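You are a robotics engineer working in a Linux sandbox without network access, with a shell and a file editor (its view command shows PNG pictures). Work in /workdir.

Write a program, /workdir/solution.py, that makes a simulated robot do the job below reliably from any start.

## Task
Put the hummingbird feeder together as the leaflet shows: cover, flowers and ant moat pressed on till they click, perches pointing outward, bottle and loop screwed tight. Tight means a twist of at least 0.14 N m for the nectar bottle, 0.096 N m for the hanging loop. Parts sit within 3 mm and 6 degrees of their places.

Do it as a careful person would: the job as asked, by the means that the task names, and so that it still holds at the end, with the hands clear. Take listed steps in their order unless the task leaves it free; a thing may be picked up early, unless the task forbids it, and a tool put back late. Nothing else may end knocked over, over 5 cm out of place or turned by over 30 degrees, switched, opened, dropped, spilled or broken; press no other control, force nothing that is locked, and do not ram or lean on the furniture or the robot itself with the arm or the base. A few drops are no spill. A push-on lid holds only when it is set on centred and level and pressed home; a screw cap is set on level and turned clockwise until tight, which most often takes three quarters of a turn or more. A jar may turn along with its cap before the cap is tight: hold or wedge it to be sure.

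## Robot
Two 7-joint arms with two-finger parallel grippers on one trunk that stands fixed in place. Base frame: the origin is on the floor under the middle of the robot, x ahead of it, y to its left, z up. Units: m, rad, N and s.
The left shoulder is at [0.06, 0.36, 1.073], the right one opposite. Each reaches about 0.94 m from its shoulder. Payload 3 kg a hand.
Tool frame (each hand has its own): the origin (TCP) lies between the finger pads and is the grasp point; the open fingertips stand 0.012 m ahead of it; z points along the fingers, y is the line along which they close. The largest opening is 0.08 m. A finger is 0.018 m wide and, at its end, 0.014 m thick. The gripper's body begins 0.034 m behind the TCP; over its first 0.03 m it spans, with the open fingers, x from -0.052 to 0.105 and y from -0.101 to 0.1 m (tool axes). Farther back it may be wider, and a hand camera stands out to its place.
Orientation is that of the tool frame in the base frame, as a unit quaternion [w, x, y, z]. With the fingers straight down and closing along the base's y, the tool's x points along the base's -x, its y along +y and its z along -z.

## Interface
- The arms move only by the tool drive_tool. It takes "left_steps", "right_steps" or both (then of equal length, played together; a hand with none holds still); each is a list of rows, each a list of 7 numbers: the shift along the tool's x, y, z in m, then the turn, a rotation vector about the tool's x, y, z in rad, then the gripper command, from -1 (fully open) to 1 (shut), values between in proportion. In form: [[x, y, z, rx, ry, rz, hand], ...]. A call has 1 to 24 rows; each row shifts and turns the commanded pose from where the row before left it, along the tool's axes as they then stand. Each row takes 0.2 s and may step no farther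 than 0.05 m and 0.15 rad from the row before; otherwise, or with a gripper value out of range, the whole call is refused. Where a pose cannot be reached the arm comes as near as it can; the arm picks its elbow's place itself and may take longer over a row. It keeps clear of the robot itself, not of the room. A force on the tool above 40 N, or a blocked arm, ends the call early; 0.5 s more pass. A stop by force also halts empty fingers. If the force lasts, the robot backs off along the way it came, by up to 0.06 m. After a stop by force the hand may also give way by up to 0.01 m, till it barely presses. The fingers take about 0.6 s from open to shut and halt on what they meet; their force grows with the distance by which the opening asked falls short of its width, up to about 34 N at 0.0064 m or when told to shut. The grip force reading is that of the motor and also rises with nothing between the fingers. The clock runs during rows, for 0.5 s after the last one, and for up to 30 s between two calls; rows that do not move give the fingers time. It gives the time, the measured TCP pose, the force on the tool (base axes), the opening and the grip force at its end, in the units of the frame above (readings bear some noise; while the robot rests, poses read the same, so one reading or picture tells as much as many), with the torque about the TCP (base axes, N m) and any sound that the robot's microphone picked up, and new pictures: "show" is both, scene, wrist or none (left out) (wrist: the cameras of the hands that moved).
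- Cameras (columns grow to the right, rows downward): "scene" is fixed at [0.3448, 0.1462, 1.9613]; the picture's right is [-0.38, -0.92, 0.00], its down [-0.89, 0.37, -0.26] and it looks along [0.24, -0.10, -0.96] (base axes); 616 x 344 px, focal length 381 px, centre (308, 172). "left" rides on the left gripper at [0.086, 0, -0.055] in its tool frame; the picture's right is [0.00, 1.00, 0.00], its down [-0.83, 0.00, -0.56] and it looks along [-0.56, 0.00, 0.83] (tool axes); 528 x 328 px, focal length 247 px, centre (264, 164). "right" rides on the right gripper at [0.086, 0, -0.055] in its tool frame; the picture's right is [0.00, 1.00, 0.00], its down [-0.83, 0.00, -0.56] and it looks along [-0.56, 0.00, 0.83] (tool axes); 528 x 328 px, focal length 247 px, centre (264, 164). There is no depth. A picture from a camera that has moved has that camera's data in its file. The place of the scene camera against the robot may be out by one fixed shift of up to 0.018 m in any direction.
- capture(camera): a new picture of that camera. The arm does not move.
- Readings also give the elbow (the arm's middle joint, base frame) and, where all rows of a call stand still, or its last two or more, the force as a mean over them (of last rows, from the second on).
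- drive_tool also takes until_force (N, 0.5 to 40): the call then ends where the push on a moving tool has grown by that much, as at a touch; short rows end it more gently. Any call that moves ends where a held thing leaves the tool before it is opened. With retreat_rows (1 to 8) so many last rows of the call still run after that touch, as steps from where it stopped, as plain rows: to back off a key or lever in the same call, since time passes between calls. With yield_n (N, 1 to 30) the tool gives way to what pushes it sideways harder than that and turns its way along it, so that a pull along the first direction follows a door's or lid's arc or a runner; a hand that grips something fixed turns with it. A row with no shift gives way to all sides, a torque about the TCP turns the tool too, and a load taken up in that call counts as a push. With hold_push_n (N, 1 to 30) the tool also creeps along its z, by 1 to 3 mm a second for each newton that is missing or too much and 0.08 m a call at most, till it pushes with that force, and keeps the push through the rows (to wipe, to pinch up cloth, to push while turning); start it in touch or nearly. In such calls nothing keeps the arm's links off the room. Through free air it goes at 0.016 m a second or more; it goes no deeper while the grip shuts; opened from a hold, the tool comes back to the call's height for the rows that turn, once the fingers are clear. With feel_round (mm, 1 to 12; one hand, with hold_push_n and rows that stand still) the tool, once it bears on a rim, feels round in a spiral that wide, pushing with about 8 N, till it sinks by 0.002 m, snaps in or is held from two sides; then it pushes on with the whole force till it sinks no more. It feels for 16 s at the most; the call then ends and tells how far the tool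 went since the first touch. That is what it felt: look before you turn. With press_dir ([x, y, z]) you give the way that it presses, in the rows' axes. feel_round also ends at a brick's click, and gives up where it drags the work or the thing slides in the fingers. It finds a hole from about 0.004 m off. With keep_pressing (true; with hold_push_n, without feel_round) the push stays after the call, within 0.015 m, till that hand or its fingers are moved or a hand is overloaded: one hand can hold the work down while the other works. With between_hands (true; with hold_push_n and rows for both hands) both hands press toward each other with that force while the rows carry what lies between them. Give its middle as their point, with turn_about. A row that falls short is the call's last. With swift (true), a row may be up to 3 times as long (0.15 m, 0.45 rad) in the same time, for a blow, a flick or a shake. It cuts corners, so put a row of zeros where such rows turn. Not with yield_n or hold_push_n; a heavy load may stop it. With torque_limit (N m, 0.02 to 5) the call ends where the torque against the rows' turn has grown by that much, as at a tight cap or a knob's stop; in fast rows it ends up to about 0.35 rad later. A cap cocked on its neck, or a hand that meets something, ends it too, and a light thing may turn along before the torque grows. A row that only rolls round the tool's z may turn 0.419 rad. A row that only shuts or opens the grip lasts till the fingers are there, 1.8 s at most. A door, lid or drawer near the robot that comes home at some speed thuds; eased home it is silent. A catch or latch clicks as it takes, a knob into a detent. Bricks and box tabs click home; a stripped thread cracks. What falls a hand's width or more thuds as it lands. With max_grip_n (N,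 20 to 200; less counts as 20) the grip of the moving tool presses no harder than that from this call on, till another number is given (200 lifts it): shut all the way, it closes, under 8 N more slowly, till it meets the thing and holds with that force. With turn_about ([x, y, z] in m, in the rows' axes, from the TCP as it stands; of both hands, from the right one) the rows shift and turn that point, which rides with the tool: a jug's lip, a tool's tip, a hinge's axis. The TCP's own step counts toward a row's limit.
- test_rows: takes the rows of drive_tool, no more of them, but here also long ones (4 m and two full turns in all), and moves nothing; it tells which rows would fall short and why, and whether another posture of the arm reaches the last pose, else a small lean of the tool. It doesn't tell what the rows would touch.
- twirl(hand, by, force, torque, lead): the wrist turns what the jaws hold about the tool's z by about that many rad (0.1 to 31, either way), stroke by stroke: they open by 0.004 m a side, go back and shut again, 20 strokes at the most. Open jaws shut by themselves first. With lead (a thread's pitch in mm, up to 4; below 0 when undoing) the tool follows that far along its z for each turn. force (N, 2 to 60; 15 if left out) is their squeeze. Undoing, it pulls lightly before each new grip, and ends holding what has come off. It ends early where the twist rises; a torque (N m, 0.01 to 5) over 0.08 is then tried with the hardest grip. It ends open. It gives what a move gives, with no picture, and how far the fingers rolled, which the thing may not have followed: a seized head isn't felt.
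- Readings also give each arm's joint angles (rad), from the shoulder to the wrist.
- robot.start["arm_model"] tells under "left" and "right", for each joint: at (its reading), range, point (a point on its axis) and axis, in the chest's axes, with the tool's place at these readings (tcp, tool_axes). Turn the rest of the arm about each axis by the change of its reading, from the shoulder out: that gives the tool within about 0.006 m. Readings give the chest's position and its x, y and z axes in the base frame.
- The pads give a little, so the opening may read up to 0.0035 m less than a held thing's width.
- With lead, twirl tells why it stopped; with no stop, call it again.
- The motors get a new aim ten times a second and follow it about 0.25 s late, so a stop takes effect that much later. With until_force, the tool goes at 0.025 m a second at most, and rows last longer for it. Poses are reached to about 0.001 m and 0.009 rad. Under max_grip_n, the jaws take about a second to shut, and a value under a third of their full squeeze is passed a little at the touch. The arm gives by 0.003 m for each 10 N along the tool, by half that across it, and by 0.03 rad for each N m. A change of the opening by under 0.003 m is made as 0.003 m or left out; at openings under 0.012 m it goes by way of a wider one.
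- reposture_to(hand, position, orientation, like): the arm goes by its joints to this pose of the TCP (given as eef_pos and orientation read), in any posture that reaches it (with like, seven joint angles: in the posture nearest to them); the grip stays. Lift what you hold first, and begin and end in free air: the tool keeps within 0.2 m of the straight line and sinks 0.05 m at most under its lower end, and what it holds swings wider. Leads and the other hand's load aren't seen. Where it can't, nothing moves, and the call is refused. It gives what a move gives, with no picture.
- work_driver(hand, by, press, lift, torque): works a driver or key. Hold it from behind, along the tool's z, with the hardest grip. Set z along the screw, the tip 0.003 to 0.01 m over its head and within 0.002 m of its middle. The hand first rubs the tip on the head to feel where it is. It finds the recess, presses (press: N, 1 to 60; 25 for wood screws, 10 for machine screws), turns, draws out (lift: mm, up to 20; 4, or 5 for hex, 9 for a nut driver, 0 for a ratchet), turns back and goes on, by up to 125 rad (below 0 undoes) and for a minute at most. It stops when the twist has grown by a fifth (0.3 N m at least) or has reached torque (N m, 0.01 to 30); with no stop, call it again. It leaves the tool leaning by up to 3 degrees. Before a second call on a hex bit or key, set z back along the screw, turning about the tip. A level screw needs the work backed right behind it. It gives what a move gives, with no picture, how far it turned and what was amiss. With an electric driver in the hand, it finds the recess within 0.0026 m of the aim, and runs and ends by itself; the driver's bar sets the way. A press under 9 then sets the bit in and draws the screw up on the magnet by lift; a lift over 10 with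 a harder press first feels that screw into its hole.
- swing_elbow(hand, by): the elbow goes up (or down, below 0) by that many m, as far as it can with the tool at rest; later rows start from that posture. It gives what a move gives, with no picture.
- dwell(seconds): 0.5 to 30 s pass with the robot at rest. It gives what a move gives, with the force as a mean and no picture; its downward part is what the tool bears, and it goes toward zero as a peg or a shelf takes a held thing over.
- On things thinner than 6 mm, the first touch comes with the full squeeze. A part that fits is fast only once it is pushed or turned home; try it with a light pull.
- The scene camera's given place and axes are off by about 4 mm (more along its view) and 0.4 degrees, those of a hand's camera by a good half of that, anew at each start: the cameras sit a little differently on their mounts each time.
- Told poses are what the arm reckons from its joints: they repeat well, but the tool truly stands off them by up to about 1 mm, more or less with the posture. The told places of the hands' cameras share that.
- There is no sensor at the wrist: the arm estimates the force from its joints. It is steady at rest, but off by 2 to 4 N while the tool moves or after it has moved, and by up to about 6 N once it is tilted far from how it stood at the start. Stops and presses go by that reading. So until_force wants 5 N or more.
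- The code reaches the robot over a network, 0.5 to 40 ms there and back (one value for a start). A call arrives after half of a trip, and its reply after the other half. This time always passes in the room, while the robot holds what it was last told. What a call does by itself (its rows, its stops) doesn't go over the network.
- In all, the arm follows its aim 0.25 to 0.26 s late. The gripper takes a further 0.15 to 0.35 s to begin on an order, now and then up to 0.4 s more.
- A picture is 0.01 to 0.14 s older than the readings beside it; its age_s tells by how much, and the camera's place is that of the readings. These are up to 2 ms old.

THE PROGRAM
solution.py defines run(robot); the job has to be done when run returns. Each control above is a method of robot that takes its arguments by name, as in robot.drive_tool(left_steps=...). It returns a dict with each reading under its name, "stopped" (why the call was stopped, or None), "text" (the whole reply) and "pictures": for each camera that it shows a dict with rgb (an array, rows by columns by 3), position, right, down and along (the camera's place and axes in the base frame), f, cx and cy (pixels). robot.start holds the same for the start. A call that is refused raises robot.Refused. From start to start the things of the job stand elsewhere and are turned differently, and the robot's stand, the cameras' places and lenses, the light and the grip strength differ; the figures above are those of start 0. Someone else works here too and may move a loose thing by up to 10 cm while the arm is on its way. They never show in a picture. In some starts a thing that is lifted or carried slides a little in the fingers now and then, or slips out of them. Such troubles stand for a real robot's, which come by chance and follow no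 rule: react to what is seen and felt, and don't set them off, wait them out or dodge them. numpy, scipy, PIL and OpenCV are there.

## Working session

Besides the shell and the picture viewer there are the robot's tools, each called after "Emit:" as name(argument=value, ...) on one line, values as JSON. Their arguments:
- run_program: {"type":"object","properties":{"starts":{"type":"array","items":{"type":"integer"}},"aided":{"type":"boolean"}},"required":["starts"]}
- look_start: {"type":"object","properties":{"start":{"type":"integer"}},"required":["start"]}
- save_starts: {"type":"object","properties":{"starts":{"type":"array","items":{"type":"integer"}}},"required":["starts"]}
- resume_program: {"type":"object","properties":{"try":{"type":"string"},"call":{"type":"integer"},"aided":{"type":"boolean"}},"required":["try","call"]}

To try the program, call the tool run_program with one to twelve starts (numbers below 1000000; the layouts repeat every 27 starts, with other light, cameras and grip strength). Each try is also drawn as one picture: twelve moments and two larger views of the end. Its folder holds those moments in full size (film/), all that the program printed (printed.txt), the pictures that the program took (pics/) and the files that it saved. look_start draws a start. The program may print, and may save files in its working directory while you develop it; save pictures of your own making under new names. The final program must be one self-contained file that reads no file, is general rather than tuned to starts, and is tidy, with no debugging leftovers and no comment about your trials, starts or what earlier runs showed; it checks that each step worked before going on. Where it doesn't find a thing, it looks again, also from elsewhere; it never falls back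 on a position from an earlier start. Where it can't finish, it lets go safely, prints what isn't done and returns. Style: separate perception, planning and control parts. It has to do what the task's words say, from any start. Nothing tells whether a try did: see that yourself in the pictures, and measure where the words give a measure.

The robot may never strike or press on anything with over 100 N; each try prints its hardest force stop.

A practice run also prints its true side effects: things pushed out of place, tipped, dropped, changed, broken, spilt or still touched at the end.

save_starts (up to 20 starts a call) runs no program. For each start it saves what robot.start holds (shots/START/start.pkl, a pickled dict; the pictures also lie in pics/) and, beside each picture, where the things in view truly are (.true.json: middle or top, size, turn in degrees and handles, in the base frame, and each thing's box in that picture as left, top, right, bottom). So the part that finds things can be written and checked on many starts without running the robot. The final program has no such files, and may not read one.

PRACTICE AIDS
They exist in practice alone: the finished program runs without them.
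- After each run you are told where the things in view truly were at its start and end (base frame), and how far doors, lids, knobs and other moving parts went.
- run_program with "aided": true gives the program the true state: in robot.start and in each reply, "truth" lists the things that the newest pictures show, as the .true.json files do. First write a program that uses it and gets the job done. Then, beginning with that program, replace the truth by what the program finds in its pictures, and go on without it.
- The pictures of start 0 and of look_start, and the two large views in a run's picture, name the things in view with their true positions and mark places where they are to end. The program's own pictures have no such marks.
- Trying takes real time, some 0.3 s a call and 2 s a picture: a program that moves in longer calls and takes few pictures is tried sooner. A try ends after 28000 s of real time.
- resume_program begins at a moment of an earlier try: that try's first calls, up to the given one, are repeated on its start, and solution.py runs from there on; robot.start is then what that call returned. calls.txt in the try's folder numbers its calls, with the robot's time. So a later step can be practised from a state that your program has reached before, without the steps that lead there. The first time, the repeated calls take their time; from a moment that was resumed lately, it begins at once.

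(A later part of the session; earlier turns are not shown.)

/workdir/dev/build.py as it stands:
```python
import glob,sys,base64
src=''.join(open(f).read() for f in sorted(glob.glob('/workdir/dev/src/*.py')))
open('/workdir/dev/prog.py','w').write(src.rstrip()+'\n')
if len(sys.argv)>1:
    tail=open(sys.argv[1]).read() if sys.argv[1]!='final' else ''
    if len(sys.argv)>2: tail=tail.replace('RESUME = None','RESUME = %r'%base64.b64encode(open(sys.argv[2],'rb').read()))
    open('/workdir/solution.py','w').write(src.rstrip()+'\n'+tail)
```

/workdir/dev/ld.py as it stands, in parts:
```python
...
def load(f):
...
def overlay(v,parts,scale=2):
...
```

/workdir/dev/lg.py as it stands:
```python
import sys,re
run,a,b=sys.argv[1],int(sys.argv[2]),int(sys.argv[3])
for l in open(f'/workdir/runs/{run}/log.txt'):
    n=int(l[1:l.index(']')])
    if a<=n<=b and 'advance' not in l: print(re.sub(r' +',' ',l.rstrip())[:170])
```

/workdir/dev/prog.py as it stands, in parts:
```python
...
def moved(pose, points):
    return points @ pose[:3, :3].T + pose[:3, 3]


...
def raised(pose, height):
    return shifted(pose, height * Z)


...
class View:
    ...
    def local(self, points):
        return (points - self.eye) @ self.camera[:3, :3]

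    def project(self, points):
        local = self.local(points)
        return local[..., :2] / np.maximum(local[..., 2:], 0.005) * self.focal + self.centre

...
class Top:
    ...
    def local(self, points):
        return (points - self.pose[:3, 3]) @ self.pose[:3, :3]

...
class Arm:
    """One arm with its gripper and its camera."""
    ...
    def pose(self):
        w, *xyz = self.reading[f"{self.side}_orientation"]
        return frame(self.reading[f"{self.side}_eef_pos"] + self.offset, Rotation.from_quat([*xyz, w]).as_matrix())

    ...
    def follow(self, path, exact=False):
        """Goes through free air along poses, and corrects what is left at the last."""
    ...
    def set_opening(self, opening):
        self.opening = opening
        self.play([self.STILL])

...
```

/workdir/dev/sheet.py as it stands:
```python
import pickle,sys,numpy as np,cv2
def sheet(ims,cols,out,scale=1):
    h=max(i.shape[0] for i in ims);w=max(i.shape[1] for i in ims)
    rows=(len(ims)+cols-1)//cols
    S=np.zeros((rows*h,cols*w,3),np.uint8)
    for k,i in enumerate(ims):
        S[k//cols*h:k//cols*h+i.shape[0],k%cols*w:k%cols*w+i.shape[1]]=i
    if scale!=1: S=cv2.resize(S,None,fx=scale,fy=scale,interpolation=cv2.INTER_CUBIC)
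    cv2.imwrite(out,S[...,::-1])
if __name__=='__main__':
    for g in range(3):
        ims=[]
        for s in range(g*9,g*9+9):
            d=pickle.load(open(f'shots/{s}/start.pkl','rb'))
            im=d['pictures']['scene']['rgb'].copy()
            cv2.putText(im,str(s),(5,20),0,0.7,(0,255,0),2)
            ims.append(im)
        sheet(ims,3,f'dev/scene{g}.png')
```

```bash
cd /workdir/dev; cat > x4.py <<'EOF'


def run(robot):
    side = min(('left', 'right'), key=lambda h: robot.start[h + '_eef_pos'][2])
    arm = Arm(robot, side); arm.opening = opening = arm.width; home = arm.pose
    def show(tag):
        r = robot.capture(camera=side)
        T = [t for t in r['truth'] if 'base' in t['name']]
        print(tag, 'w %.4f' % arm.width, ((arm.pose - home)[:3, 3] * 1e3).round(1), 'F', arm.reading[side + '_wrist_force'], (arm.reading['stopped'] or '')[30:90], [(t['centre'], t['tilt'], t['yaw']) for t in T])
    print(arm.pose.round(3)); show('start')
    for up in (0.004, 0.002, 0.0, 0.004, 0.0, -0.001):
        arm.follow([raised(home, up)], exact=True)
        arm.set_opening(0); show('up %.3f shut' % up); arm.set_opening(0); show('   again')
        arm.set_opening(opening)
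EOF
python build.py x4.py
```

```text
(no output)
```

Emit:
resume_program(try="030_start12", call=59, aided=true)

```text
start 12: the program ran to its end; ended at 140 s after 55 calls; force stops 0; side effects: none; picture: runs/032_start12/film.png
truly, at the start (base frame, m): feeder base middle [0.655, -0.288, 0.898], turned 91.0 degrees; feeder perch middle [0.637, 0.087, 0.893], turned -99.0 degrees; feeder perch middle [0.81, -0.238, 0.893], turned 159.0 degrees; feeder perch middle [0.617, 0.186, 0.893], turned -93.0 degrees; feeder perch middle [0.617, 0.31, 0.893], turned -30.0 degrees; feeder cover middle [0.548, -0.024, 0.898], turned 87.0 degrees; feeder flower middle [0.554, 0.101, 0.892], turned -107.0 degrees; feeder flower middle [0.542, 0.159, 0.892], turned -60.0 degrees; feeder flower middle [0.603, 0.245, 0.892], turned -170.0 degrees; feeder flower middle [0.547, 0.24, 0.892], turned 121.0 degrees; nectar bottle middle [0.774, -0.459, 0.913], turned 144.0 degrees; ant moat middle [0.625, -0.461, 0.902], turned -24.0 degrees; hanging loop middle [0.522, -0.231, 0.893], turned -32.0 degrees; feeder leaflet middle [0.77, 0.16, 1.018], turned -90.0 degrees; ribbon drawer middle [0.608, 0.153, 0.754], slid to 0.0 (shut 0.0, open 0.28); gift tag drawer middle [0.608, -0.293, 0.754], slid to 0.0 (shut 0.0, open 0.28)
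truly, at the end (base frame, m): feeder base middle [0.656, -0.285, 0.898], turned 87.0 degrees; feeder perch middle [0.637, 0.087, 0.893], turned -99.0 degrees; feeder perch middle [0.81, -0.238, 0.893], turned 159.0 degrees; feeder perch middle [0.617, 0.186, 0.893], turned -93.0 degrees; feeder perch middle [0.617, 0.31, 0.893], turned -30.0 degrees; feeder cover middle [0.541, -0.393, 0.898], turned 90.0 degrees; feeder flower middle [0.554, 0.101, 0.892], turned -107.0 degrees; feeder flower middle [0.542, 0.159, 0.892], turned -60.0 degrees; feeder flower middle [0.603, 0.245, 0.892], turned -170.0 degrees; feeder flower middle [0.547, 0.24, 0.892], turned 121.0 degrees; nectar bottle middle [0.774, -0.459, 0.913], turned 144.0 degrees; ant moat middle [0.625, -0.461, 0.902], turned -24.0 degrees; hanging loop middle [0.522, -0.231, 0.893], turned -32.0 degrees; gift tag drawer middle [0.608, -0.293, 0.754], slid to 0.0 (shut 0.0, open 0.28); streamer drawer middle [0.608, -0.293, 0.602], slid to 0.0 (shut 0.0, open 0.28); feeder leaflet middle [0.77, 0.16, 1.018], turned -90.0 degrees
truly, parts that move: ribbon drawer slides from 0 (shut) to 280 (open) mm: 0 at the start, 0 to 0 on the way, 0 at the end; gift tag drawer slides from 0 (shut) to 280 (open) mm: 0 at the start, 0 to 0 on the way, 0 at the end; streamer drawer slides from 0 (shut) to 280 (open) mm: 0 at the start, 0 to 0 on the way, 0 at the end
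[[ 0.518 -0.856 -0.002  0.707]
 [-0.856 -0.518  0.005 -0.256]
 [-0.005 -0.002 -1.     0.908]
 [ 0.     0.     0.     1.   ]]
start w 0.0189 [0. 0. 0.] F [-1.0, -0.1, -0.9]  [([0.655, -0.288, 0.898], 0, 91.0)]
up 0.004 shut w 0.0018 [-0.3 -0.2  4.8] F [-1.4, 0.5, -0.4]  [([0.654, -0.285, 0.898], 0, 88.0)]
   again w 0.0018 [-0.3 -0.2  4.8] F [-1.5, 0.6, -0.2]  [([0.654, -0.285, 0.898], 0, 88.0)]
up 0.002 shut w 0.0018 [-0.5 -0.3  3.5] F [-2.6, 1.3, 3.8]  [([0.654, -0.285, 0.898], 0, 87.0)]
   again w 0.0018 [-0.6 -0.3  3.5] F [-1.1, 1.5, 1.5]  [([0.654, -0.286, 0.898], 0, 87.0)]
up 0.000 shut w 0.0044 [ 0.4 -0.4  0.7] F [1.0, 1.0, -0.1]  [([0.656, -0.285, 0.898], 0, 88.0)]
   again w 0.0044 [ 0.2 -0.4  0.6] F [1.2, 1.1, 0.0]  [([0.656, -0.285, 0.898], 0, 88.0)]
up 0.004 shut w 0.0018 [ 0.4 -0.5  3.4] F [0.8, 1.9, -0.7]  [([0.655, -0.286, 0.898], 0, 88.0)]
   again w 0.0018 [ 0.4 -0.4  3.4] F [0.8, 1.9, -0.7]  [([0.655, -0.286, 0.898], 0, 88.0)]
up 0.000 shut w 0.0046 [-0.5  0.4  0.4] F [1.5, 0.8, 2.0]  [([0.656, -0.285, 0.898], 0, 88.0)]
   again w 0.0046 [-0.5  0.3  0.3] F [1.7, 0.7, 1.8]  [([0.656, -0.285, 0.898], 0, 88.0)]
up -0.001 shut w 0.0053 [ 0.2 -0.2  0. ] F [0.7, 0.2, -1.0]  [([0.656, -0.284, 0.898], 0, 87.0)]
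   again w 0.0053 [ 0.2 -0.2 -0.1] F [0.4, 0.2, -0.8]  [([0.656, -0.284, 0.898], 0, 87.0)]
```

```bash
cd /workdir/dev; sed -n 60,80p ../runs/030_start1/calls.txt | tr '\n' ';'; ls ../runs/030_start1/ | tr '\n' ' '; OMP_NUM_THREADS=1 python - <<'EOF'
from ld import *
o,t=load('/workdir/runs/030_start1/d0091_stock.pkl'); o2,t=load('/workdir/runs/030_start1/d0060_measure.pkl')
sheet([overlay(o2[1],[o2[2]],1),o[1].rgb,o[5].rgb,o[6].rgb],2,'/workdir/dev/a.png')
EOF
```

```text
60 98.6 s capture;61 99.9 s drive_tool;62 100.6 s drive_tool;63 101.4 s drive_tool;64 102.1 s drive_tool;65 104.5 s drive_tool;66 105.9 s drive_tool;67 106.7 s drive_tool;68 107.2 s drive_tool;69 107.9 s drive_tool;70 108.7 s drive_tool;71 113.0 s drive_tool;72 114.2 s drive_tool;73 115.1 s drive_tool;74 118.0 s drive_tool;75 119.8 s drive_tool;76 119.8 s capture;77 121.5 s drive_tool;78 121.6 s capture;79 123.4 s drive_tool;80 123.4 s capture;calls.txt d0017_stock.pkl d0033_measure.pkl d0036_measure.pkl d0056_stock.pkl d0058_measure.pkl d0060_measure.pkl d0091_stock.pkl d0110_stock.pkl d0129_stock.pkl d0147_stock.pkl d0166_stock.pkl d0184_stock.pkl d0203_stock.pkl d0221_stock.pkl d0240_stock.pkl d0258_stock.pkl d0277_stock.pkl d0295_stock.pkl d0314_stock.pkl d0332_stock.pkl d0351_stock.pkl d0369_stock.pkl d0388_stock.pkl d0406_stock.pkl d0425_stock.pkl d0443_stock.pkl d0462_stock.pkl d0480_stock.pkl d0499_stock.pkl d0517_stock.pkl d0536_stock.pkl d0554_stock.pkl film film.png log.txt pics printed.txt s0017.pkl s0033.pkl s0056.pkl s0058.pkl solution.py 
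```

View /workdir/dev/a.png

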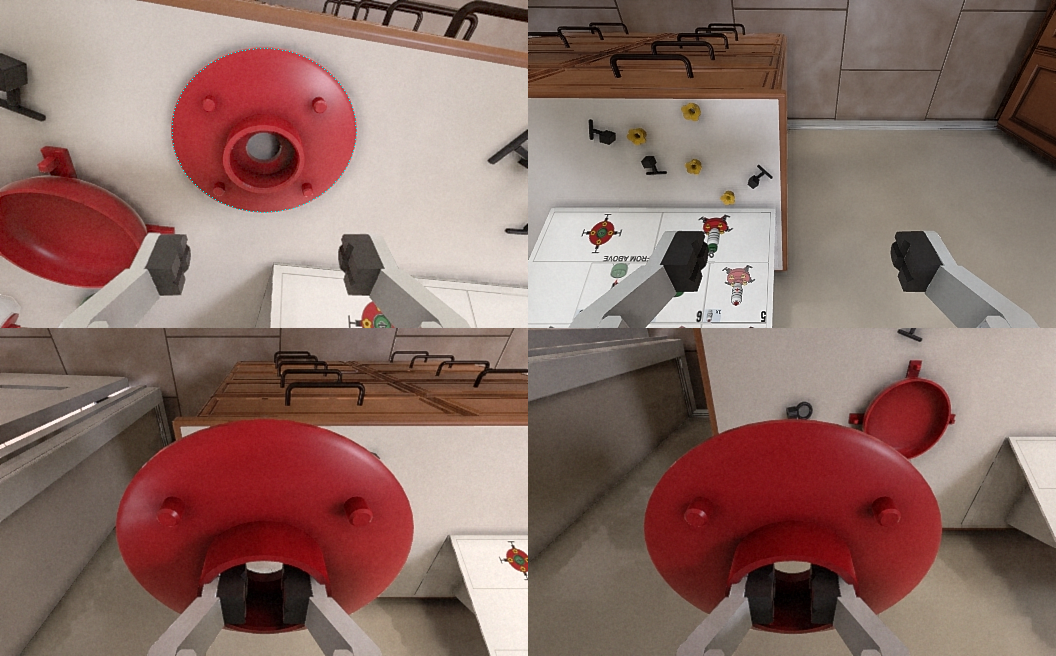

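```bash
cd /workdir/dev; OMP_NUM_THREADS=1 python - <<'EOF'
from ld import *
o,t=load('/workdir/runs/030_start8/d0035_stock.pkl'); sc=o[0]; top=sc.top
print(top.pose.round(3),top.size,top.leaflet.round(3))
ims=[]
for v in o[1:9]:
    im=v.rgb.copy(); c=moved(top.pose,np.array([(0,0,0),(top.size[0],0,0),(*top.size,0),(0,top.size[1],0),(0,0,0)]))
    for poly,col in ((c,(0,255,0)),(np.r_[top.leaflet,top.leaflet[:1]],(0,0,255))):
        pts=np.vstack([np.linspace(a,b,60) for a,b in zip(poly,poly[1:])]); pts=pts[v.local(pts)[:,2]>0.03]
        for q in v.project(pts).astype(int): cv2.circle(im,tuple(map(int,q)),1,col,-1)
    ims.append(im)
sheet(ims,3,'/workdir/dev/a.png',0.8)
EOF
python lg.py 030_start4 270 330 | cut -c1-140
```

```text
[[ 1.     0.007  0.     0.454]
 [-0.007  1.     0.    -0.437]
 [ 0.     0.     1.     0.92 ]
 [ 0.     0.     0.     1.   ]] [0.378 0.84 ] [[ 0.693  0.422  0.92 ]
 [ 0.69  -0.006  0.92 ]
 [ 0.846 -0.007  1.19 ]
 [ 0.849  0.421  1.19 ]]
[271] feeder cover turn -0.5 [0.708 0.0156 0.91 ] err [ 1. -0.4 4. ] yaw 0.5 tilt 0/0 0.58/453
[271] confirm err [ 2.4 -1. 3.7] yaw 0.7 tilt 0/0 rel 16.6 0.82/91
[271] MOVE left flower seat cost 1.0 [0.658 0.321] -> [0.754 0.018] pitch 10 t606
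[273] measure flower err [ 1.5 -1.3 3.2] yaw 0.4 tilt 0/0 0.98/92
[282] held [2.1 1.1 0.6] [-0. 0.1 -0.1] w 0.0257 err [ 1.4 -2. 3.5] yaw 0.6 tilt 0/0 0.80/97
[282] feeder cover turn 0.1 [0.7083 0.0151 0.91 ] err [ 1.3 -0.9 4. ] yaw 0.7 tilt 0/0 0.68/196
[287] press 6 -0.7 False
[288] text ['heard: snap']
[288] press 14 -0.6 True
[292] feeder cover turn 0.0 [0.707 0.0149 0.91 ] err [ 1. -1.1 4. ] yaw 0.7 tilt 0/0 0.67/350
[292] confirm err [ 0.2 -1.8 3.7] yaw 0.3 tilt 0/0 rel 19.1 0.99/101
[312] stock top 0.888 bot[ 0.84 -0.37] moa[ 0.71 -0.13] loo[ 0.8 -0.12]
```

View /workdir/dev/a.png

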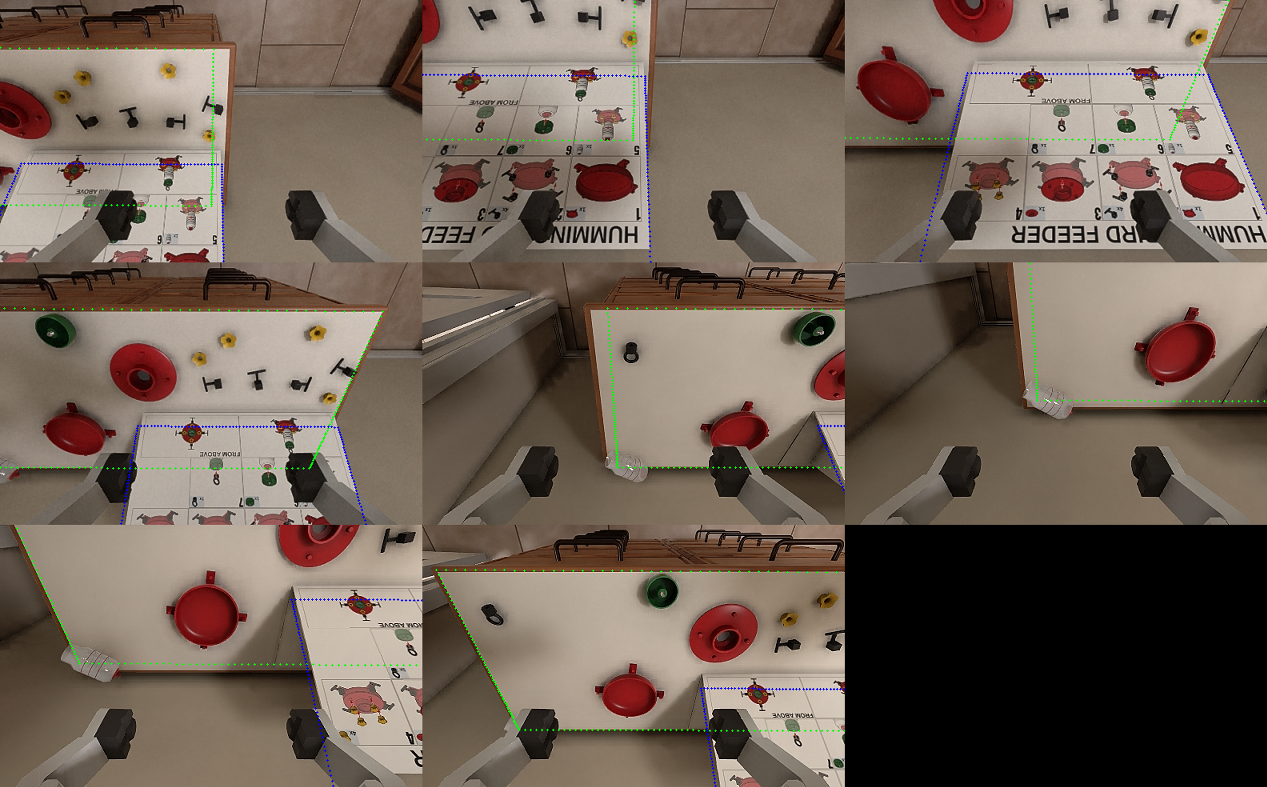

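```bash
cd /workdir/dev; wc -l src/*.py; cat src/00_geometry.py src/10_parts.py
```

```text
  118 src/00_geometry.py
  160 src/10_parts.py
  691 src/20_perception.py
  478 src/30_planning.py
  112 src/40_control.py
  301 src/50_job.py
 1860 total
"""Puts the hummingbird feeder together in the order of its leaflet.

Perception  finds the top, the leaflet and the parts in the hand cameras' pictures.
Planning    chooses grasps, places and ways that the arms reach and that touch nothing else.
Control     moves the arms, picks, presses and screws, and checks every step.

Lengths are in metres and angles in degrees. A pose is a 4 x 4 matrix.
"""
import contextlib
import itertools
import math
from collections import namedtuple
from functools import cache, cached_property

import cv2
import numpy as np
from scipy.spatial import KDTree
from scipy.spatial.transform import Rotation

# ======================================================================================
# Geometry
# ======================================================================================

X, Y, Z = np.eye(3)


def frame(position=(0, 0, 0), axes=np.eye(3)):
    pose = np.eye(4)
    pose[:3, :3], pose[:3, 3] = axes, position
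    return pose


def rotation(vector):
    """The rotation matrix of a rotation vector given in rad."""
    return cv2.Rodrigues(np.asarray(vector, float))[0]


def rotation_vector(axes):
    return Rotation.from_matrix(axes).as_rotvec()


def turn(axis, angle):
    return frame(axes=rotation(axis * math.radians(angle)))


def inverse(pose):
    return np.linalg.inv(pose)


def moved(pose, points):
    return points @ pose[:3, :3].T + pose[:3, 3]


def shifted(pose, shift):
    return frame(shift) @ pose


def raised(pose, height):
    return shifted(pose, height * Z)


def turned(pose, angle, centre=None):
    """The pose turned about the vertical through a centre, by default its own origin."""
    centre = pose[:3, 3] if centre is None else centre
    return frame(centre) @ turn(Z, angle) @ frame(-centre) @ pose


def azimuth(vector):
    return math.degrees(math.atan2(vector[1], vector[0]))


def polar(radius, angle):
    return radius * np.array([math.cos(math.radians(angle)), math.sin(math.radians(angle)), 0])


def wrapped(angle, period=360):
    return (angle + period / 2) % period - period / 2


def unit(vector):
    return vector / max(np.linalg.norm(vector), 1e-12)


def angle_between(a, b):
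    return math.degrees(math.acos(np.clip(unit(a) @ unit(b), -1, 1)))


def apart(a, b):
    """The horizontal distance between two points."""
    return math.hypot(a[0] - b[0], a[1] - b[1])


def within(pose, other, distance, angle):
    change = inverse(pose) @ other
    return np.linalg.norm(change[:3, 3]) < distance and np.linalg.norm(rotation_vector(change[:3, :3])) < math.radians(angle)


def box(xs, ys, zs):
    return np.array(list(itertools.product(xs, ys, zs)), float)


def lathe(profile, sides=48):
    """Points on the rings (radius, height) of a body of revolution."""
    a = np.arange(sides) * 2 * np.pi / sides
    return np.vstack([np.c_[r * np.cos(a), r * np.sin(a), np.full(sides, z)] for r, z in profile])


def capsule(a, b, radius):
    k = np.arange(48) + 0.5
    z = 1 - k / 24
    ball = radius * np.c_[np.sqrt(1 - z * z) * np.cos(2.4 * k), np.sqrt(1 - z * z) * np.sin(2.4 * k), z]
    return np.vstack([ball + a, ball + b])


def around(points, count):
    return [moved(turn(Z, 360 * k / count), points) for k in range(count)]


# ======================================================================================
# The parts of the kit and the gripper
# ======================================================================================

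# A convex piece. Only the outlines of sharp pieces are used to measure a pose.
Solid = namedtuple("Solid", "points colour sharp", defaults=[True])

TAB_RADIUS = 0.0738     # of the square pegs on the base's four tabs
PEG_RADIUS = 0.046      # of the four round pegs on the cover
PEG = lathe([(0.0035, 0.010), (0.0035, 0.017)], 24) + PEG_RADIUS * X
RING_HEIGHT = 0.0252    # of the middle of the loop's ring over the mouth of its nut
RING = [RING_HEIGHT * Z + 0.0115 * np.array([math.cos(a), 0, math.sin(a)]) for a in np.arange(17) * np.pi / 8]


class Kind:
    """A kind of part. Its origin is the middle of its underside as it sits in the feeder."""

    def __init__(self, name, count, colour, symmetry, solids, rest=np.eye(4)):
        self.name, self.count, self.colour, self.solids = name, count, colour, solids
        self.symmetry = symmetry    # the turn after which it looks the same as it lies; 0 if round
        self.rest = rest            # its pose as it lies, from the point of the top under its middle
        self.points = np.vstack([solid.points for solid in solids])
        self.radius = np.linalg.norm(moved(rest, self.points)[:, :2], axis=1).max()
        self.proper, self.variants = self, [self]

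    def fallen(self, symmetry, rest):
        """The same kind of part as it may come to lie after a fall."""
        variant = Kind(self.name, 0, self.colour, symmetry, self.solids, rest)
        variant.proper, variant.variants = self, self.variants
        self.variants.append(variant)
        return variant

    @cached_property
    def cloud(self):
        """Points a few millimetres apart that fill the part."""
        random = np.random.default_rng(0)
        mixed = [self.points]
        for solid in self.solids:
            a, b = solid.points[random.integers(len(solid.points), size=(2, 3000))]
            mixed.append(a + (b - a) * random.random((3000, 1)))
        mixed = np.vstack(mixed)
        step = 0.003 if self.radius < 0.035 else 0.007
        return mixed[np.unique(np.round(mixed / step), axis=0, return_index=True)[1]]


BASE = Kind("base", 1, "red", 90, [
    Solid(lathe([(0.062, 0.025), (0.062, 0.0257)], 96), "red"),
    Solid(lathe([(0.056, 0.001), (0.0612, 0.010), (0.0615, 0.024)]), "red", False),
    *(Solid(tab, "red") for tab in around(box((0.05, 0.0812), (-0.0074, 0.0074), (0, 0.0059)), 4)),
    *(Solid(peg, "red") for peg in around(box((-0.0028, 0.0028), (-0.0028, 0.0028), (0.006, 0.0169))
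                                          + TAB_RADIUS * X, 4))])
PERCH = Kind("perch", 4, "black", 360, [
    Solid(box((-0.0067, 0.0067), (-0.0068, 0.0068), (0.0002, 0.0166)), "black"),
    Solid(box((0, 0.0265), (-0.0021, 0.0021), (0.0004, 0.0045)), "black"),
    Solid(capsule((0.0265, -0.0155, 0.0025), (0.0265, 0.0155, 0.0025), 0.0025), "black")])
COVER = Kind("cover", 1, "red", 0, [
    Solid(lathe([(0.0628, 0.007), (0.0628, 0.008)], 96), "red"),
    Solid(lathe([(0.058, 0.001), (0.061, 0.010)]), "red", False),
    Solid(lathe([(0.0245, 0.010), (0.0245, 0.027)]), "red", False),
    *(Solid(peg, "red", False) for peg in around(PEG, 4))])
FLOWER = Kind("flower", 4, "yellow", 72, [
    Solid(lathe([(0.0088, 0.0003), (0.0088, 0.0113)], 32), "yellow"),
    *(Solid(petal, "yellow") for petal in around(lathe([(0.006, 0.0123), (0.006, 0.0141)], 24) + 0.0076 * X, 5))])
BOTTLE = Kind("bottle", 1, "clear", 360, [
    Solid(lathe([(0.0212, 0), (0.0212, 0.0194)]), "clear"),
    Solid(lathe([(0.0212, 0.0194), (0.028, 0.0306), (0.028, 0.0932), (0.0209, 0.1059)]), "clear"),
    Solid(lathe([(0.0136, 0.1059), (0.0136, 0.1085)]), "red"),
    Solid(lathe([(0.0035, 0.1085), (0.0035, 0.118)], 24), "red")],
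    rest=frame((-0.059, 0, 0.0277)) @ turn(Y, 90))
MOAT = Kind("moat", 1, "green", 0, [
    Solid(lathe([(0.0216, 0), (0.024, 0.0043), (0.0249, 0.011), (0.0258, 0.0234)], 64), "green"),
    Solid(lathe([(0.003, 0.026), (0.003, 0.035)], 16), "metal", False)])
LOOP = Kind("loop", 1, "black", 360, [
    Solid(lathe([(0.0098, 0), (0.0098, 0.0113)], 24), "black"),
    *(Solid(capsule(a, b, 0.0026), "black") for a, b in zip(RING, RING[1:]))],
    rest=frame((-0.018, 0, 0.0133)) @ turn(Y, 106) @ turn(Z, 90))
KINDS = (BASE, PERCH, COVER, FLOWER, BOTTLE, MOAT, LOOP)
TIPPED_FLOWER = FLOWER.fallen(360, frame((-0.0067, 0, 0.0083)) @ turn(Y, 73) @ turn(Z, 36))
UPTURNED_FLOWER = FLOWER.fallen(72, frame(0.0141 * Z) @ turn(X, 180))

# How a part joins the one it sits on. Lead, entry and rest are its heights over its seat when it first meets that
# part, when it has surely found its way, and when it has slid on. From there it is left, or pressed till it
# clicks, or screwed by so many turns under a press.
Joint = namedtuple("Joint", "onto lead entry rest clicks turns press", defaults=[False, 0, 0])
JOINTS = {PERCH: Joint(BASE, 0.0116, 0.009, 0),
          COVER: Joint(BASE, 0.008, 0.005, 0.002, clicks=True),
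          FLOWER: Joint(COVER, 0.0075, 0.0045, 0.0015, clicks=True),
          BOTTLE: Joint(COVER, 0.0172, 0.0126, 0.008, turns=2, press=22),
          MOAT: Joint(BOTTLE, 0.0105, 0.006, 0.0013, clicks=True),
          LOOP: Joint(MOAT, 0.0085, 0.0058, 0.003, turns=3, press=16)}


def seats(kind):
    """The poses that a part may take in the frame of the part it sits on."""
    if kind is PERCH:
        return [turn(Z, angle) @ frame((TAB_RADIUS, 0, 0.006)) for angle in range(0, 360, 90)]
    if kind is COVER:       # a little anticlockwise, as it gives way when the bottle is tightened
        return [frame(0.022 * Z) @ turn(Z, angle + 1.5) for angle in range(0, 360, 90)]
    if kind is FLOWER:
        return [frame(polar(PEG_RADIUS, angle) + 0.0095 * Z) @ turn(Z, petal)
                for angle in range(0, 360, 90) for petal in range(0, 360, 72)]
    height = {BOTTLE: 0.010, MOAT: 0.1075, LOOP: 0.026}[kind]
    return [frame(height * Z) @ turn(Z, angle) for angle in range(0, 360, 15)]


class Part:
    def __init__(self, kind, pose):
        self.kind, self.pose = kind, pose

    @property
    def position(self):
        return self.pose[:3, 3]

    @property
    def middle(self):
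        return moved(self.pose, self.kind.cloud.mean(axis=0))

    @property
    def footing(self):
        """For a part that lies on the top: the level frame under its middle."""
        return self.pose @ inverse(self.kind.rest)

    @property
    def spot(self):
        """For a part that lies on the top: the point under the middle of its bulk."""
        return np.append(self.middle[:2], self.footing[2, 3])

    def solids(self):
        return [solid._replace(points=moved(self.pose, solid.points)) for solid in self.kind.solids]


CAMERA = np.array([0.086, 0, -0.055])       # in the tool's frame
CAMERA_AIM = np.array([-0.562, 0, 0.827])
FULL_OPENING = 0.08


def finger_shapes(opening):
    """The fingers' pads and shanks as convex pieces in the tool's frame."""
    pad = box((-0.0095, 0.0095), (-0.0005, 0.0145), (-0.0065, 0.0125))
    shank = np.vstack([box((-0.01, 0.01), (0.007, 0.016), (-0.004,)),
                       box((-0.011, 0.011), (0.011, 0.028), (-0.02, -0.04))])
    return [(piece + opening / 2 * Y) * (1, side, 1) for piece in (pad, shank) for side in (-1, 1)]


def gripper_boxes(opening):
    """The gripper as boxes [box, axis, low or high] in the tool's frame; the first two are the pads."""
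    half = opening / 2
    fingers = [((-0.009, 0.009), sorted((side * (half + inner), side * (half + outer))), span)
               for inner, outer, span in ((0, 0.014, (-0.006, 0.012)), (0.008, 0.026, (-0.034, -0.008)))
               for side in (-1, 1)]
    return np.array(fingers + [
        ((-0.021, 0.021), (-0.101, 0.101), (-0.066, -0.034)),       # body
        ((-0.032, 0.032), (-0.101, 0.101), (-0.107, -0.066)),
        ((-0.052, -0.020), (-0.019, 0.019), (-0.078, -0.042)),      # box on its back
        ((0.073, 0.106), (-0.015, 0.015), (-0.078, -0.044)),        # camera
        ((0.030, 0.080), (-0.005, 0.005), (-0.097, -0.065)),        # camera's stalk
        ((-0.025, 0.025), (-0.090, 0.090), (-0.150, -0.107)),       # wrist
        ((-0.046, 0.046), (-0.046, 0.046), (-0.270, -0.107))])
```

```bash
cd /workdir/dev; cat src/40_control.py
```

```text
# ======================================================================================
# Control
# ======================================================================================

class Arm:
    """One arm with its gripper and its camera."""

    GIVE = 0.0003       # along the tool, for each newton
    STILL = [0.0] * 6

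    def __init__(self, robot, side):
        self.robot, self.side, self.reach = robot, side, Reach(robot.start, side)
        self.reading = robot.start
        self.opening = FULL_OPENING     # as asked of the gripper
        self.clicked = False            # whether a click was heard since this was last cleared
        self.calibrated = False
        self.mount = np.eye(4)          # the camera's true pose in its told frame
        self.offset = np.zeros(3)       # from told positions to those of the scene

    @property
    def pose(self):
        w, *xyz = self.reading[f"{self.side}_orientation"]
        return frame(self.reading[f"{self.side}_eef_pos"] + self.offset, Rotation.from_quat([*xyz, w]).as_matrix())

    @property
    def width(self):
        return self.reading[f"{self.side}_width"]

    @property
    def bearing(self):
        """The upward force on the tool."""
        return self.reading[f"{self.side}_wrist_force"][2]

    def look(self, top=None):
        picture = self.robot.capture(camera=self.side)["pictures"][self.side]
        axes = Rotation.from_matrix(np.c_[picture["right"], picture["down"], picture["along"]]).as_matrix()
        view = View(picture["rgb"], picture["f"], (picture["cx"], picture["cy"]),
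                    frame(picture["position"] + self.offset, axes) @ self.mount,
                    [moved(self.pose, shape) for shape in finger_shapes(self.width)])
        if top:
            view.balance_on(top)
        return view

    def play(self, steps, **options):
        """Runs steps of the tool; tells why they were stopped, if they were."""
        command = float(np.clip(1 - 2 * self.opening / FULL_OPENING, -1, 1))
        rows = [[*map(float, step), command] for step in steps]
        for k in range(0, len(rows), 24):
            try:
                self.reading = self.robot.drive_tool(**{f"{self.side}_steps": rows[k:k + 24]}, **options)
            except self.robot.Refused as refusal:
                raise Trouble(f"a move was refused: {refusal}") from refusal
            self.clicked |= "snap" in self.reading["text"]
            if self.reading["stopped"]:
                return self.reading["stopped"]
        return None

    def steps(self, path, length=0.049):
        steps = []
        for start, goal in itertools.pairwise([self.pose, *path]):
            change = inverse(start) @ goal
            shift, spin = change[:3, 3], rotation_vector(change[:3, :3])
            count = math.ceil(max(np.linalg.norm(shift) / length, np.linalg.norm(spin) / 0.148, 1))
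            steps += [[*shift @ rotation(spin * k / count) / count, *spin / count] for k in range(count)]
        return steps

    def follow(self, path, exact=False):
        """Goes through free air along poses, and corrects what is left at the last."""
        goal, tolerance = path[-1], (0.0003, 0.25) if exact else (0.003, 1.5)
        for _ in range(4):
            if stop := self.play(self.steps(path)):
                raise Trouble(f"the {self.side} arm was stopped: {stop}")
            path = [goal]
            if within(self.pose, goal, *tolerance):
                return
        if not within(self.pose, goal, 0.003, 1.5):
            self.reach.shunned.append(goal)
            raise Trouble(f"the {self.side} arm falls short of its goal")

    def feel(self, goal, force, length=0.0015):
        """Goes slowly toward a pose till the push has grown by a force; tells how far short of it the tool is."""
        way = unit(goal[:3, 3] - self.pose[:3, 3])
        self.play(self.steps([goal], length), until_force=force)
        return (goal[:3, 3] - self.pose[:3, 3]) @ way

    def press(self, height, force):
        """Pushes straight down with a force, for the tool to end at a height; tells how far over it the tool is."""
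        pose = self.pose
        self.feel(raised(pose, height - pose[2, 3] - self.GIVE * (force + 4)), force, 0.001)
        return self.pose[2, 3] - height

    def search(self):
        """Feels round in a spiral, pressing down, till a part that bears on a rim sinks in."""
        self.play([self.STILL] * 2, hold_push_n=10, feel_round=3, press_dir=[float(x) for x in -self.pose[2, :3]])

    def set_opening(self, opening):
        self.opening = opening
        self.play([self.STILL])

    def screw(self, angle, press):
        """Turns clockwise about the tool's axis while pressing along it."""
        count = math.ceil(max(angle / 11, 4))
        turning = [[0, 0, 0, 0, 0, math.radians(angle) / count]] * count
        if stop := self.play([self.STILL] * 4 + turning, hold_push_n=press):
            raise Trouble(f"the {self.side} arm was stopped: {stop}")

    def unhand(self, opening, press):
        """Lets go after a pressing turn, and takes back what the press has wound up."""
        self.set_opening(opening)
        self.play([[0, 0, -2 * self.GIVE * press - 0.004, 0, 0, 0]])
```

```bash
cd /workdir/dev; cat src/50_job.py
```

```text
Load = namedtuple("Load", "arm part grasp origin")      # the origin is the tool's pose at the pick


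class Job:
    # Places of a hand from its shoulder: ahead, inward, up.
    STATIONS = ((0.42, -0.04, 0.10), (0.60, -0.04, 0.14), (0.60, 0.21, 0.14), (0.42, 0.21, 0.10))
    MORE_STATIONS = ((0.33, 0.08, 0.16), (0.50, -0.12, 0.18), (0.66, 0.08, 0.15), (0.52, 0.36, 0.16))
    PARKING = (0.36, -0.05, 0.09)
    MOST_SETBACKS, MOST_STEPS = 14, 150

    def __init__(self, robot):
        self.arms = {side: Arm(robot, side) for side in ("left", "right")}
        self.scene = self.planner = self.load = None
        self.active = None      # the arm that is out of its parking place
        self.witness = None     # the arm that has just measured the feeder
        self.screwed = 0.0      # how far the part that was last put on has been screwed
        self.tight = []
        self.setbacks = 0

    # ------------------------------------------------------------ the order of work

    def assemble(self):
        self.survey()
        self.scene.site = self.planner.choose_site()
        for _ in range(self.MOST_STEPS):
            try:
                if not self.advance():
                    return
            except Trouble as trouble:
                self.recover(trouble)
        raise Trouble("the work makes no headway")

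    def undone(self):
        """The kinds of parts that are not yet all in place and tight."""
        return [kind for kind in KINDS if not self.scene or len(self.scene.fitted(kind)) < kind.count
                or kind in TOP_GRIPS and self.scene.fitted(kind)[0] not in self.tight]

    def advance(self):
        """Does the next step of the leaflet; tells whether there was one."""
        for kind in self.undone():
            if self.scene.lying(kind):
                self.carry_out(self.planner.next_move(kind))
            else:
                self.tighten(self.scene.fitted(kind)[0])
            return True
        self.park()
        return False

    def recover(self, trouble):
        """Empties the hand and takes stock again."""
        while self.setbacks < self.MOST_SETBACKS:
            self.setbacks += 1
            print(f"Setback: {trouble}. Looking again.")
            try:
                self.let_go()
                self.survey()
                return
            except Trouble as further:
                trouble = further
        raise trouble

    def let_go(self):
        """Puts back what is held, opens the hand and draws it away."""
        arm = self.active
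        if arm is None:
            return
        if self.load and arm.width > 0.5 * self.load.grasp.width:
            arm.play(arm.steps([raised(arm.pose, 0.03)]))
            self.travel(arm, raised(self.load.origin, Planner.HOVER))
            arm.feel(self.load.origin, 7, 0.003)
        self.load = None
        arm.set_opening(min(arm.width + 0.012, FULL_OPENING) if arm.opening == 0 else arm.opening)
        if self.scene and arm.pose[2, 3] < self.scene.top.height + 0.24:
            arm.play(arm.steps([backed(arm.pose, 0.05)]))
        self.park()

    # ------------------------------------------------------------ getting about

    def travel(self, arm, goal, opening=None):
        if self.active is not arm:
            self.park()
        self.active = arm
        arm.opening = opening or arm.opening
        if self.scene is None:
            arm.follow(arm.reach.between(arm.pose, goal))
            return
        boxes, carried = gripper_boxes(opening or arm.width), [self.load.part] if self.load else []
        if self.load:
            points = moved(inverse(self.load.grasp.pose), self.load.part.kind.points)
            boxes = np.r_[boxes, [np.c_[points.min(axis=0), points.max(axis=0)]]]
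        arm.follow(self.planner.obstacles(*carried).route(arm.reach, arm.pose, goal, boxes, bool(carried)) or [goal])

    def park(self):
        if self.active:
            self.travel(self.active, self.active.reach.station(*self.PARKING), FULL_OPENING)
        self.active = None

    # ------------------------------------------------------------ looking

    def survey(self):
        """Finds everything from above, and from more places if something is missing."""
        views, self.witness = [], None
        for stations in (self.STATIONS, self.MORE_STATIONS):
            for arm in self.arms.values():
                for station in stations:
                    self.travel(arm, arm.reach.station(*station), FULL_OPENING)
                    views.append(arm.look())
            try:
                if self.scene is None:
                    self.scene = Scene(find_top(views))
                    self.planner = Planner(self.scene, [arm.reach for arm in self.arms.values()])
                self.scene.take_stock(views)
                return
            except Trouble:
                if stations is self.MORE_STATIONS:
                    raise

    def calibrate(self, arm):
        """Measures how the camera sits on the hand, and the height of the top, from views all about a big part."""
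        scene = self.scene
        targets = scene.fitted(COVER) or scene.fitted(BASE) or scene.lying(COVER) + scene.lying(BASE)
        target, poses = max(((part, self.planner.viewpoints(arm.reach, part)) for part in targets),
                            key=lambda choice: len(choice[1]))
        if len(poses) < 5:
            return False
        views = []
        for pose in poses:
            self.travel(arm, pose, FULL_OPENING)
            views.append(arm.look(scene.top))
        with contextlib.suppress(Trouble):      # a camera that is far off its told place fits only all views together
            (scene.measure if target in scene.loose else scene.measure_feeder)(views[0], target)
        fit = fit_outlines(views, [target], scene.others(target), target.pose, (0.01, 0.01, 0.005, 0, 0, 0),
                           (8, 5, 3, 2, 2), (0.002,) * 3 + (0.005,) * 3)
        if fit.support < 0.5:
            raise Trouble(f"the {target.kind.name} is not where it was")
        arm.mount, arm.calibrated = arm.mount @ fit.mount, True
        arm.offset = arm.offset - fit.motion[2, 3] * Z
        return True

    def look_at_feeder(self, arm):
        cover = self.scene.fitted(COVER)[0]
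        for pose in self.planner.viewpoints(arm.reach, cover)[:1]:
            self.travel(arm, pose, FULL_OPENING)
            self.scene.measure_feeder(arm.look(self.scene.top), cover)
        self.witness = arm

    def check_load(self, view):
        """Measures how the held part sits between the fingers."""
        arm, part, grasp, _ = self.load
        part.pose = arm.pose @ inverse(grasp.pose)
        part.pose = measure_held(view, part, arm.pose, self.scene.others(part))
        self.load = self.load._replace(grasp=grasp._replace(pose=inverse(part.pose) @ arm.pose))

    # ------------------------------------------------------------ moving a part

    def carry_out(self, move):
        arm, part = self.arms[move.reach.side], move.part
        if not arm.calibrated and self.calibrate(arm):
            return
        if move.seated and part.kind is BOTTLE and self.witness is not arm:     # once held, it hides the feeder
            self.look_at_feeder(arm)
            return
        kind, expected = part.kind, part.pose
        self.travel(arm, backed(expected @ move.grasp.pose, Planner.STANDOFF), move.grasp.opening)
        try:
            self.scene.measure(arm.look(self.scene.top), part)
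        except Trouble:
            arm.reach.shunned.append(expected @ move.grasp.pose)
            raise
        if not (part.kind is kind and within(expected, part.pose, 0.015, 20) and self.planner.allows(move)):
            return
        self.pick(arm, part, move.grasp)
        self.travel(arm, raised(move.goal @ move.grasp.pose, Planner.HOVER))
        if move.seated and part.kind is not BASE:
            self.seat(move.goal)
        else:
            self.lay(move.goal)
        if move.seated:
            self.scene.count_in(part)
            self.screwed = 0.0
        self.release()
        if kind is not kind.proper:     # how it lies now remains to be seen
            part.kind, part.pose = kind.proper, frame((*part.middle[:2], self.scene.top.height)) @ kind.proper.rest
        (self.scene.confirm if move.seated else self.scene.measure)(arm.look(self.scene.top), part)

    def pick(self, arm, part, grasp):
        tool = part.pose @ grasp.pose
        arm.follow([backed(tool, 0.06), backed(tool, 0.035)], exact=True)
        short = arm.feel(tool, 8, 0.004)
        if short > 0.003 and arm.feel(tool, 8) > 0.003:
            arm.reach.shunned.append(tool)
            raise Trouble(f"something is in the way at the {part.kind.name}")
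        arm.set_opening(0)
        if not grasp.width - 0.006 < arm.width < grasp.width + 0.002:
            arm.reach.shunned.append(tool)
            raise Trouble(f"the fingers missed the {part.kind.name}")
        miss = inverse(tool) @ arm.pose     # of this, the pads take out what lies across them
        held = grasp.pose @ frame(miss[:3, 3] * (X + Z), rotation(rotation_vector(miss[:3, :3]) * Y))
        self.load = Load(arm, part, grasp._replace(pose=held), arm.pose)
        arm.follow([raised(arm.pose, 0.02)])

    def lay(self, goal):
        arm, part, grasp, _ = self.load
        tool = goal @ grasp.pose
        arm.follow([raised(tool, 0.03)], exact=True)
        if arm.feel(tool, 6, 0.003) > 0.004 and arm.feel(tool, 7) > 0.014:
            raise Trouble(f"something is in the way of the {part.kind.name}")
        part.pose = goal

    def seat(self, goal):
        """Puts the held part onto the one that takes it, and presses it home if it is one that clicks."""
        arm, part = self.load.arm, self.load.part
        joint = JOINTS[part.kind]
        onto = self.scene.fitted(joint.onto)[0]
        seat = inverse(onto.pose) @ goal
        for _ in range(3):
            view = arm.look(self.scene.top)
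            self.check_load(view)
            self.scene.measure_feeder(view, onto, [part])
            goal = onto.pose @ seat
            if self.planner.place_cost(self.planner.obstacles(part), arm.reach, goal, self.load.grasp) == math.inf:
                raise Trouble(f"the {part.kind.name} cannot be seated as it is held")
            tool = goal @ self.load.grasp.pose
            arm.follow([raised(tool, joint.lead + 0.008)], exact=True)
            if self.insert(arm, tool[2, 3], joint):
                part.pose = raised(goal, joint.rest * (joint.turns > 0))
                return
            arm.follow([raised(arm.pose, 0.012), raised(tool, Planner.HOVER)])
        raise Trouble(f"the {part.kind.name} does not go on")

    @staticmethod
    def insert(arm, height, joint):
        """Lowers the tool to the height at which the part is home; tells whether the part went on."""
        arm.clicked, rest = False, height + joint.rest
        if all(arm.press(rest, force) > joint.entry - joint.rest for force in (6, 9)):
            arm.search()
            if arm.pose[2, 3] > height + joint.entry and not arm.clicked:
                return False
        if not joint.clicks:
            if arm.press(rest, 9) > 0.0015:
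                arm.press(rest, 16)
            return True
        for force in (14, 21, 28, 34):
            if not arm.clicked:
                arm.press(height, force)
        return arm.clicked

    def release(self):
        arm, _, grasp, _ = self.load
        self.load = None
        arm.set_opening(grasp.opening)
        arm.follow([backed(arm.pose, 0.05)])

    # ------------------------------------------------------------ screwing

    def tighten(self, part):
        """Screws a part on from above. It is tight when the whole feeder, pressed onto the top, turns along."""
        scene, kind, joint = self.scene, part.kind, JOINTS[part.kind]
        onto, top_grip, full = scene.fitted(joint.onto)[0], TOP_GRIPS[kind], 360 * joint.turns
        while self.screwed < full + 720:
            reach, tool = self.planner.screwing(part, self.active and self.active.reach)
            arm = self.arms[reach.side]
            self.travel(arm, raised(tool, 0.035), top_grip.opening)
            scene.measure_feeder(arm.look(scene.top), scene.feeder[0])
            tool = shifted(tool, (part.position - tool[:3, 3]) * (1, 1, 0))
            arm.follow([raised(tool, 0.03)], exact=True)
            if arm.feel(tool, 8, 0.004) > 0.003 and arm.feel(tool, 8) > 0.003:
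                raise Trouble(f"something is in the way at the {kind.name}")
            arm.set_opening(0)
            if abs(arm.width - top_grip.width) > 0.004:
                raise Trouble(f"the fingers missed the {kind.name}")
            try:
                for angle in [180] if self.screwed < full - 150 else [15] * 12:
                    arm.screw(angle, joint.press)
                    slip = -scene.measure_feeder(arm.look(scene.top), scene.feeder[0])
                    self.screwed += angle - slip
                    height = seats(kind)[0][2, 3] + joint.rest * max(1 - self.screwed / full, 0)
                    part.pose = turned(part.pose, slip - angle)
                    part.pose[2, 3] = onto.position[2] + height
                    if angle < 180 and slip > 6 and arm.bearing > 0.7 * joint.press:
                        self.tight.append(part)
                        return
            finally:
                arm.unhand(top_grip.opening, joint.press)
                arm.follow([raised(frame(tool[:3, 3], arm.pose[:3, :3]), 0.035)])
        raise Trouble(f"the {kind.name} does not come tight")


def run(robot):
    job = Job(robot)
    try:
        job.assemble()
    except Trouble as trouble:
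        undone = ", ".join(kind.name for kind in job.undone())
        print(f"Giving up: {trouble}. Not done: {undone or 'clearing the hands'}.")
        try:
            job.let_go()
        except Trouble as further:
            print(f"The hands are not clear: {further}.")
    else:
        print("The feeder is put together.")
```

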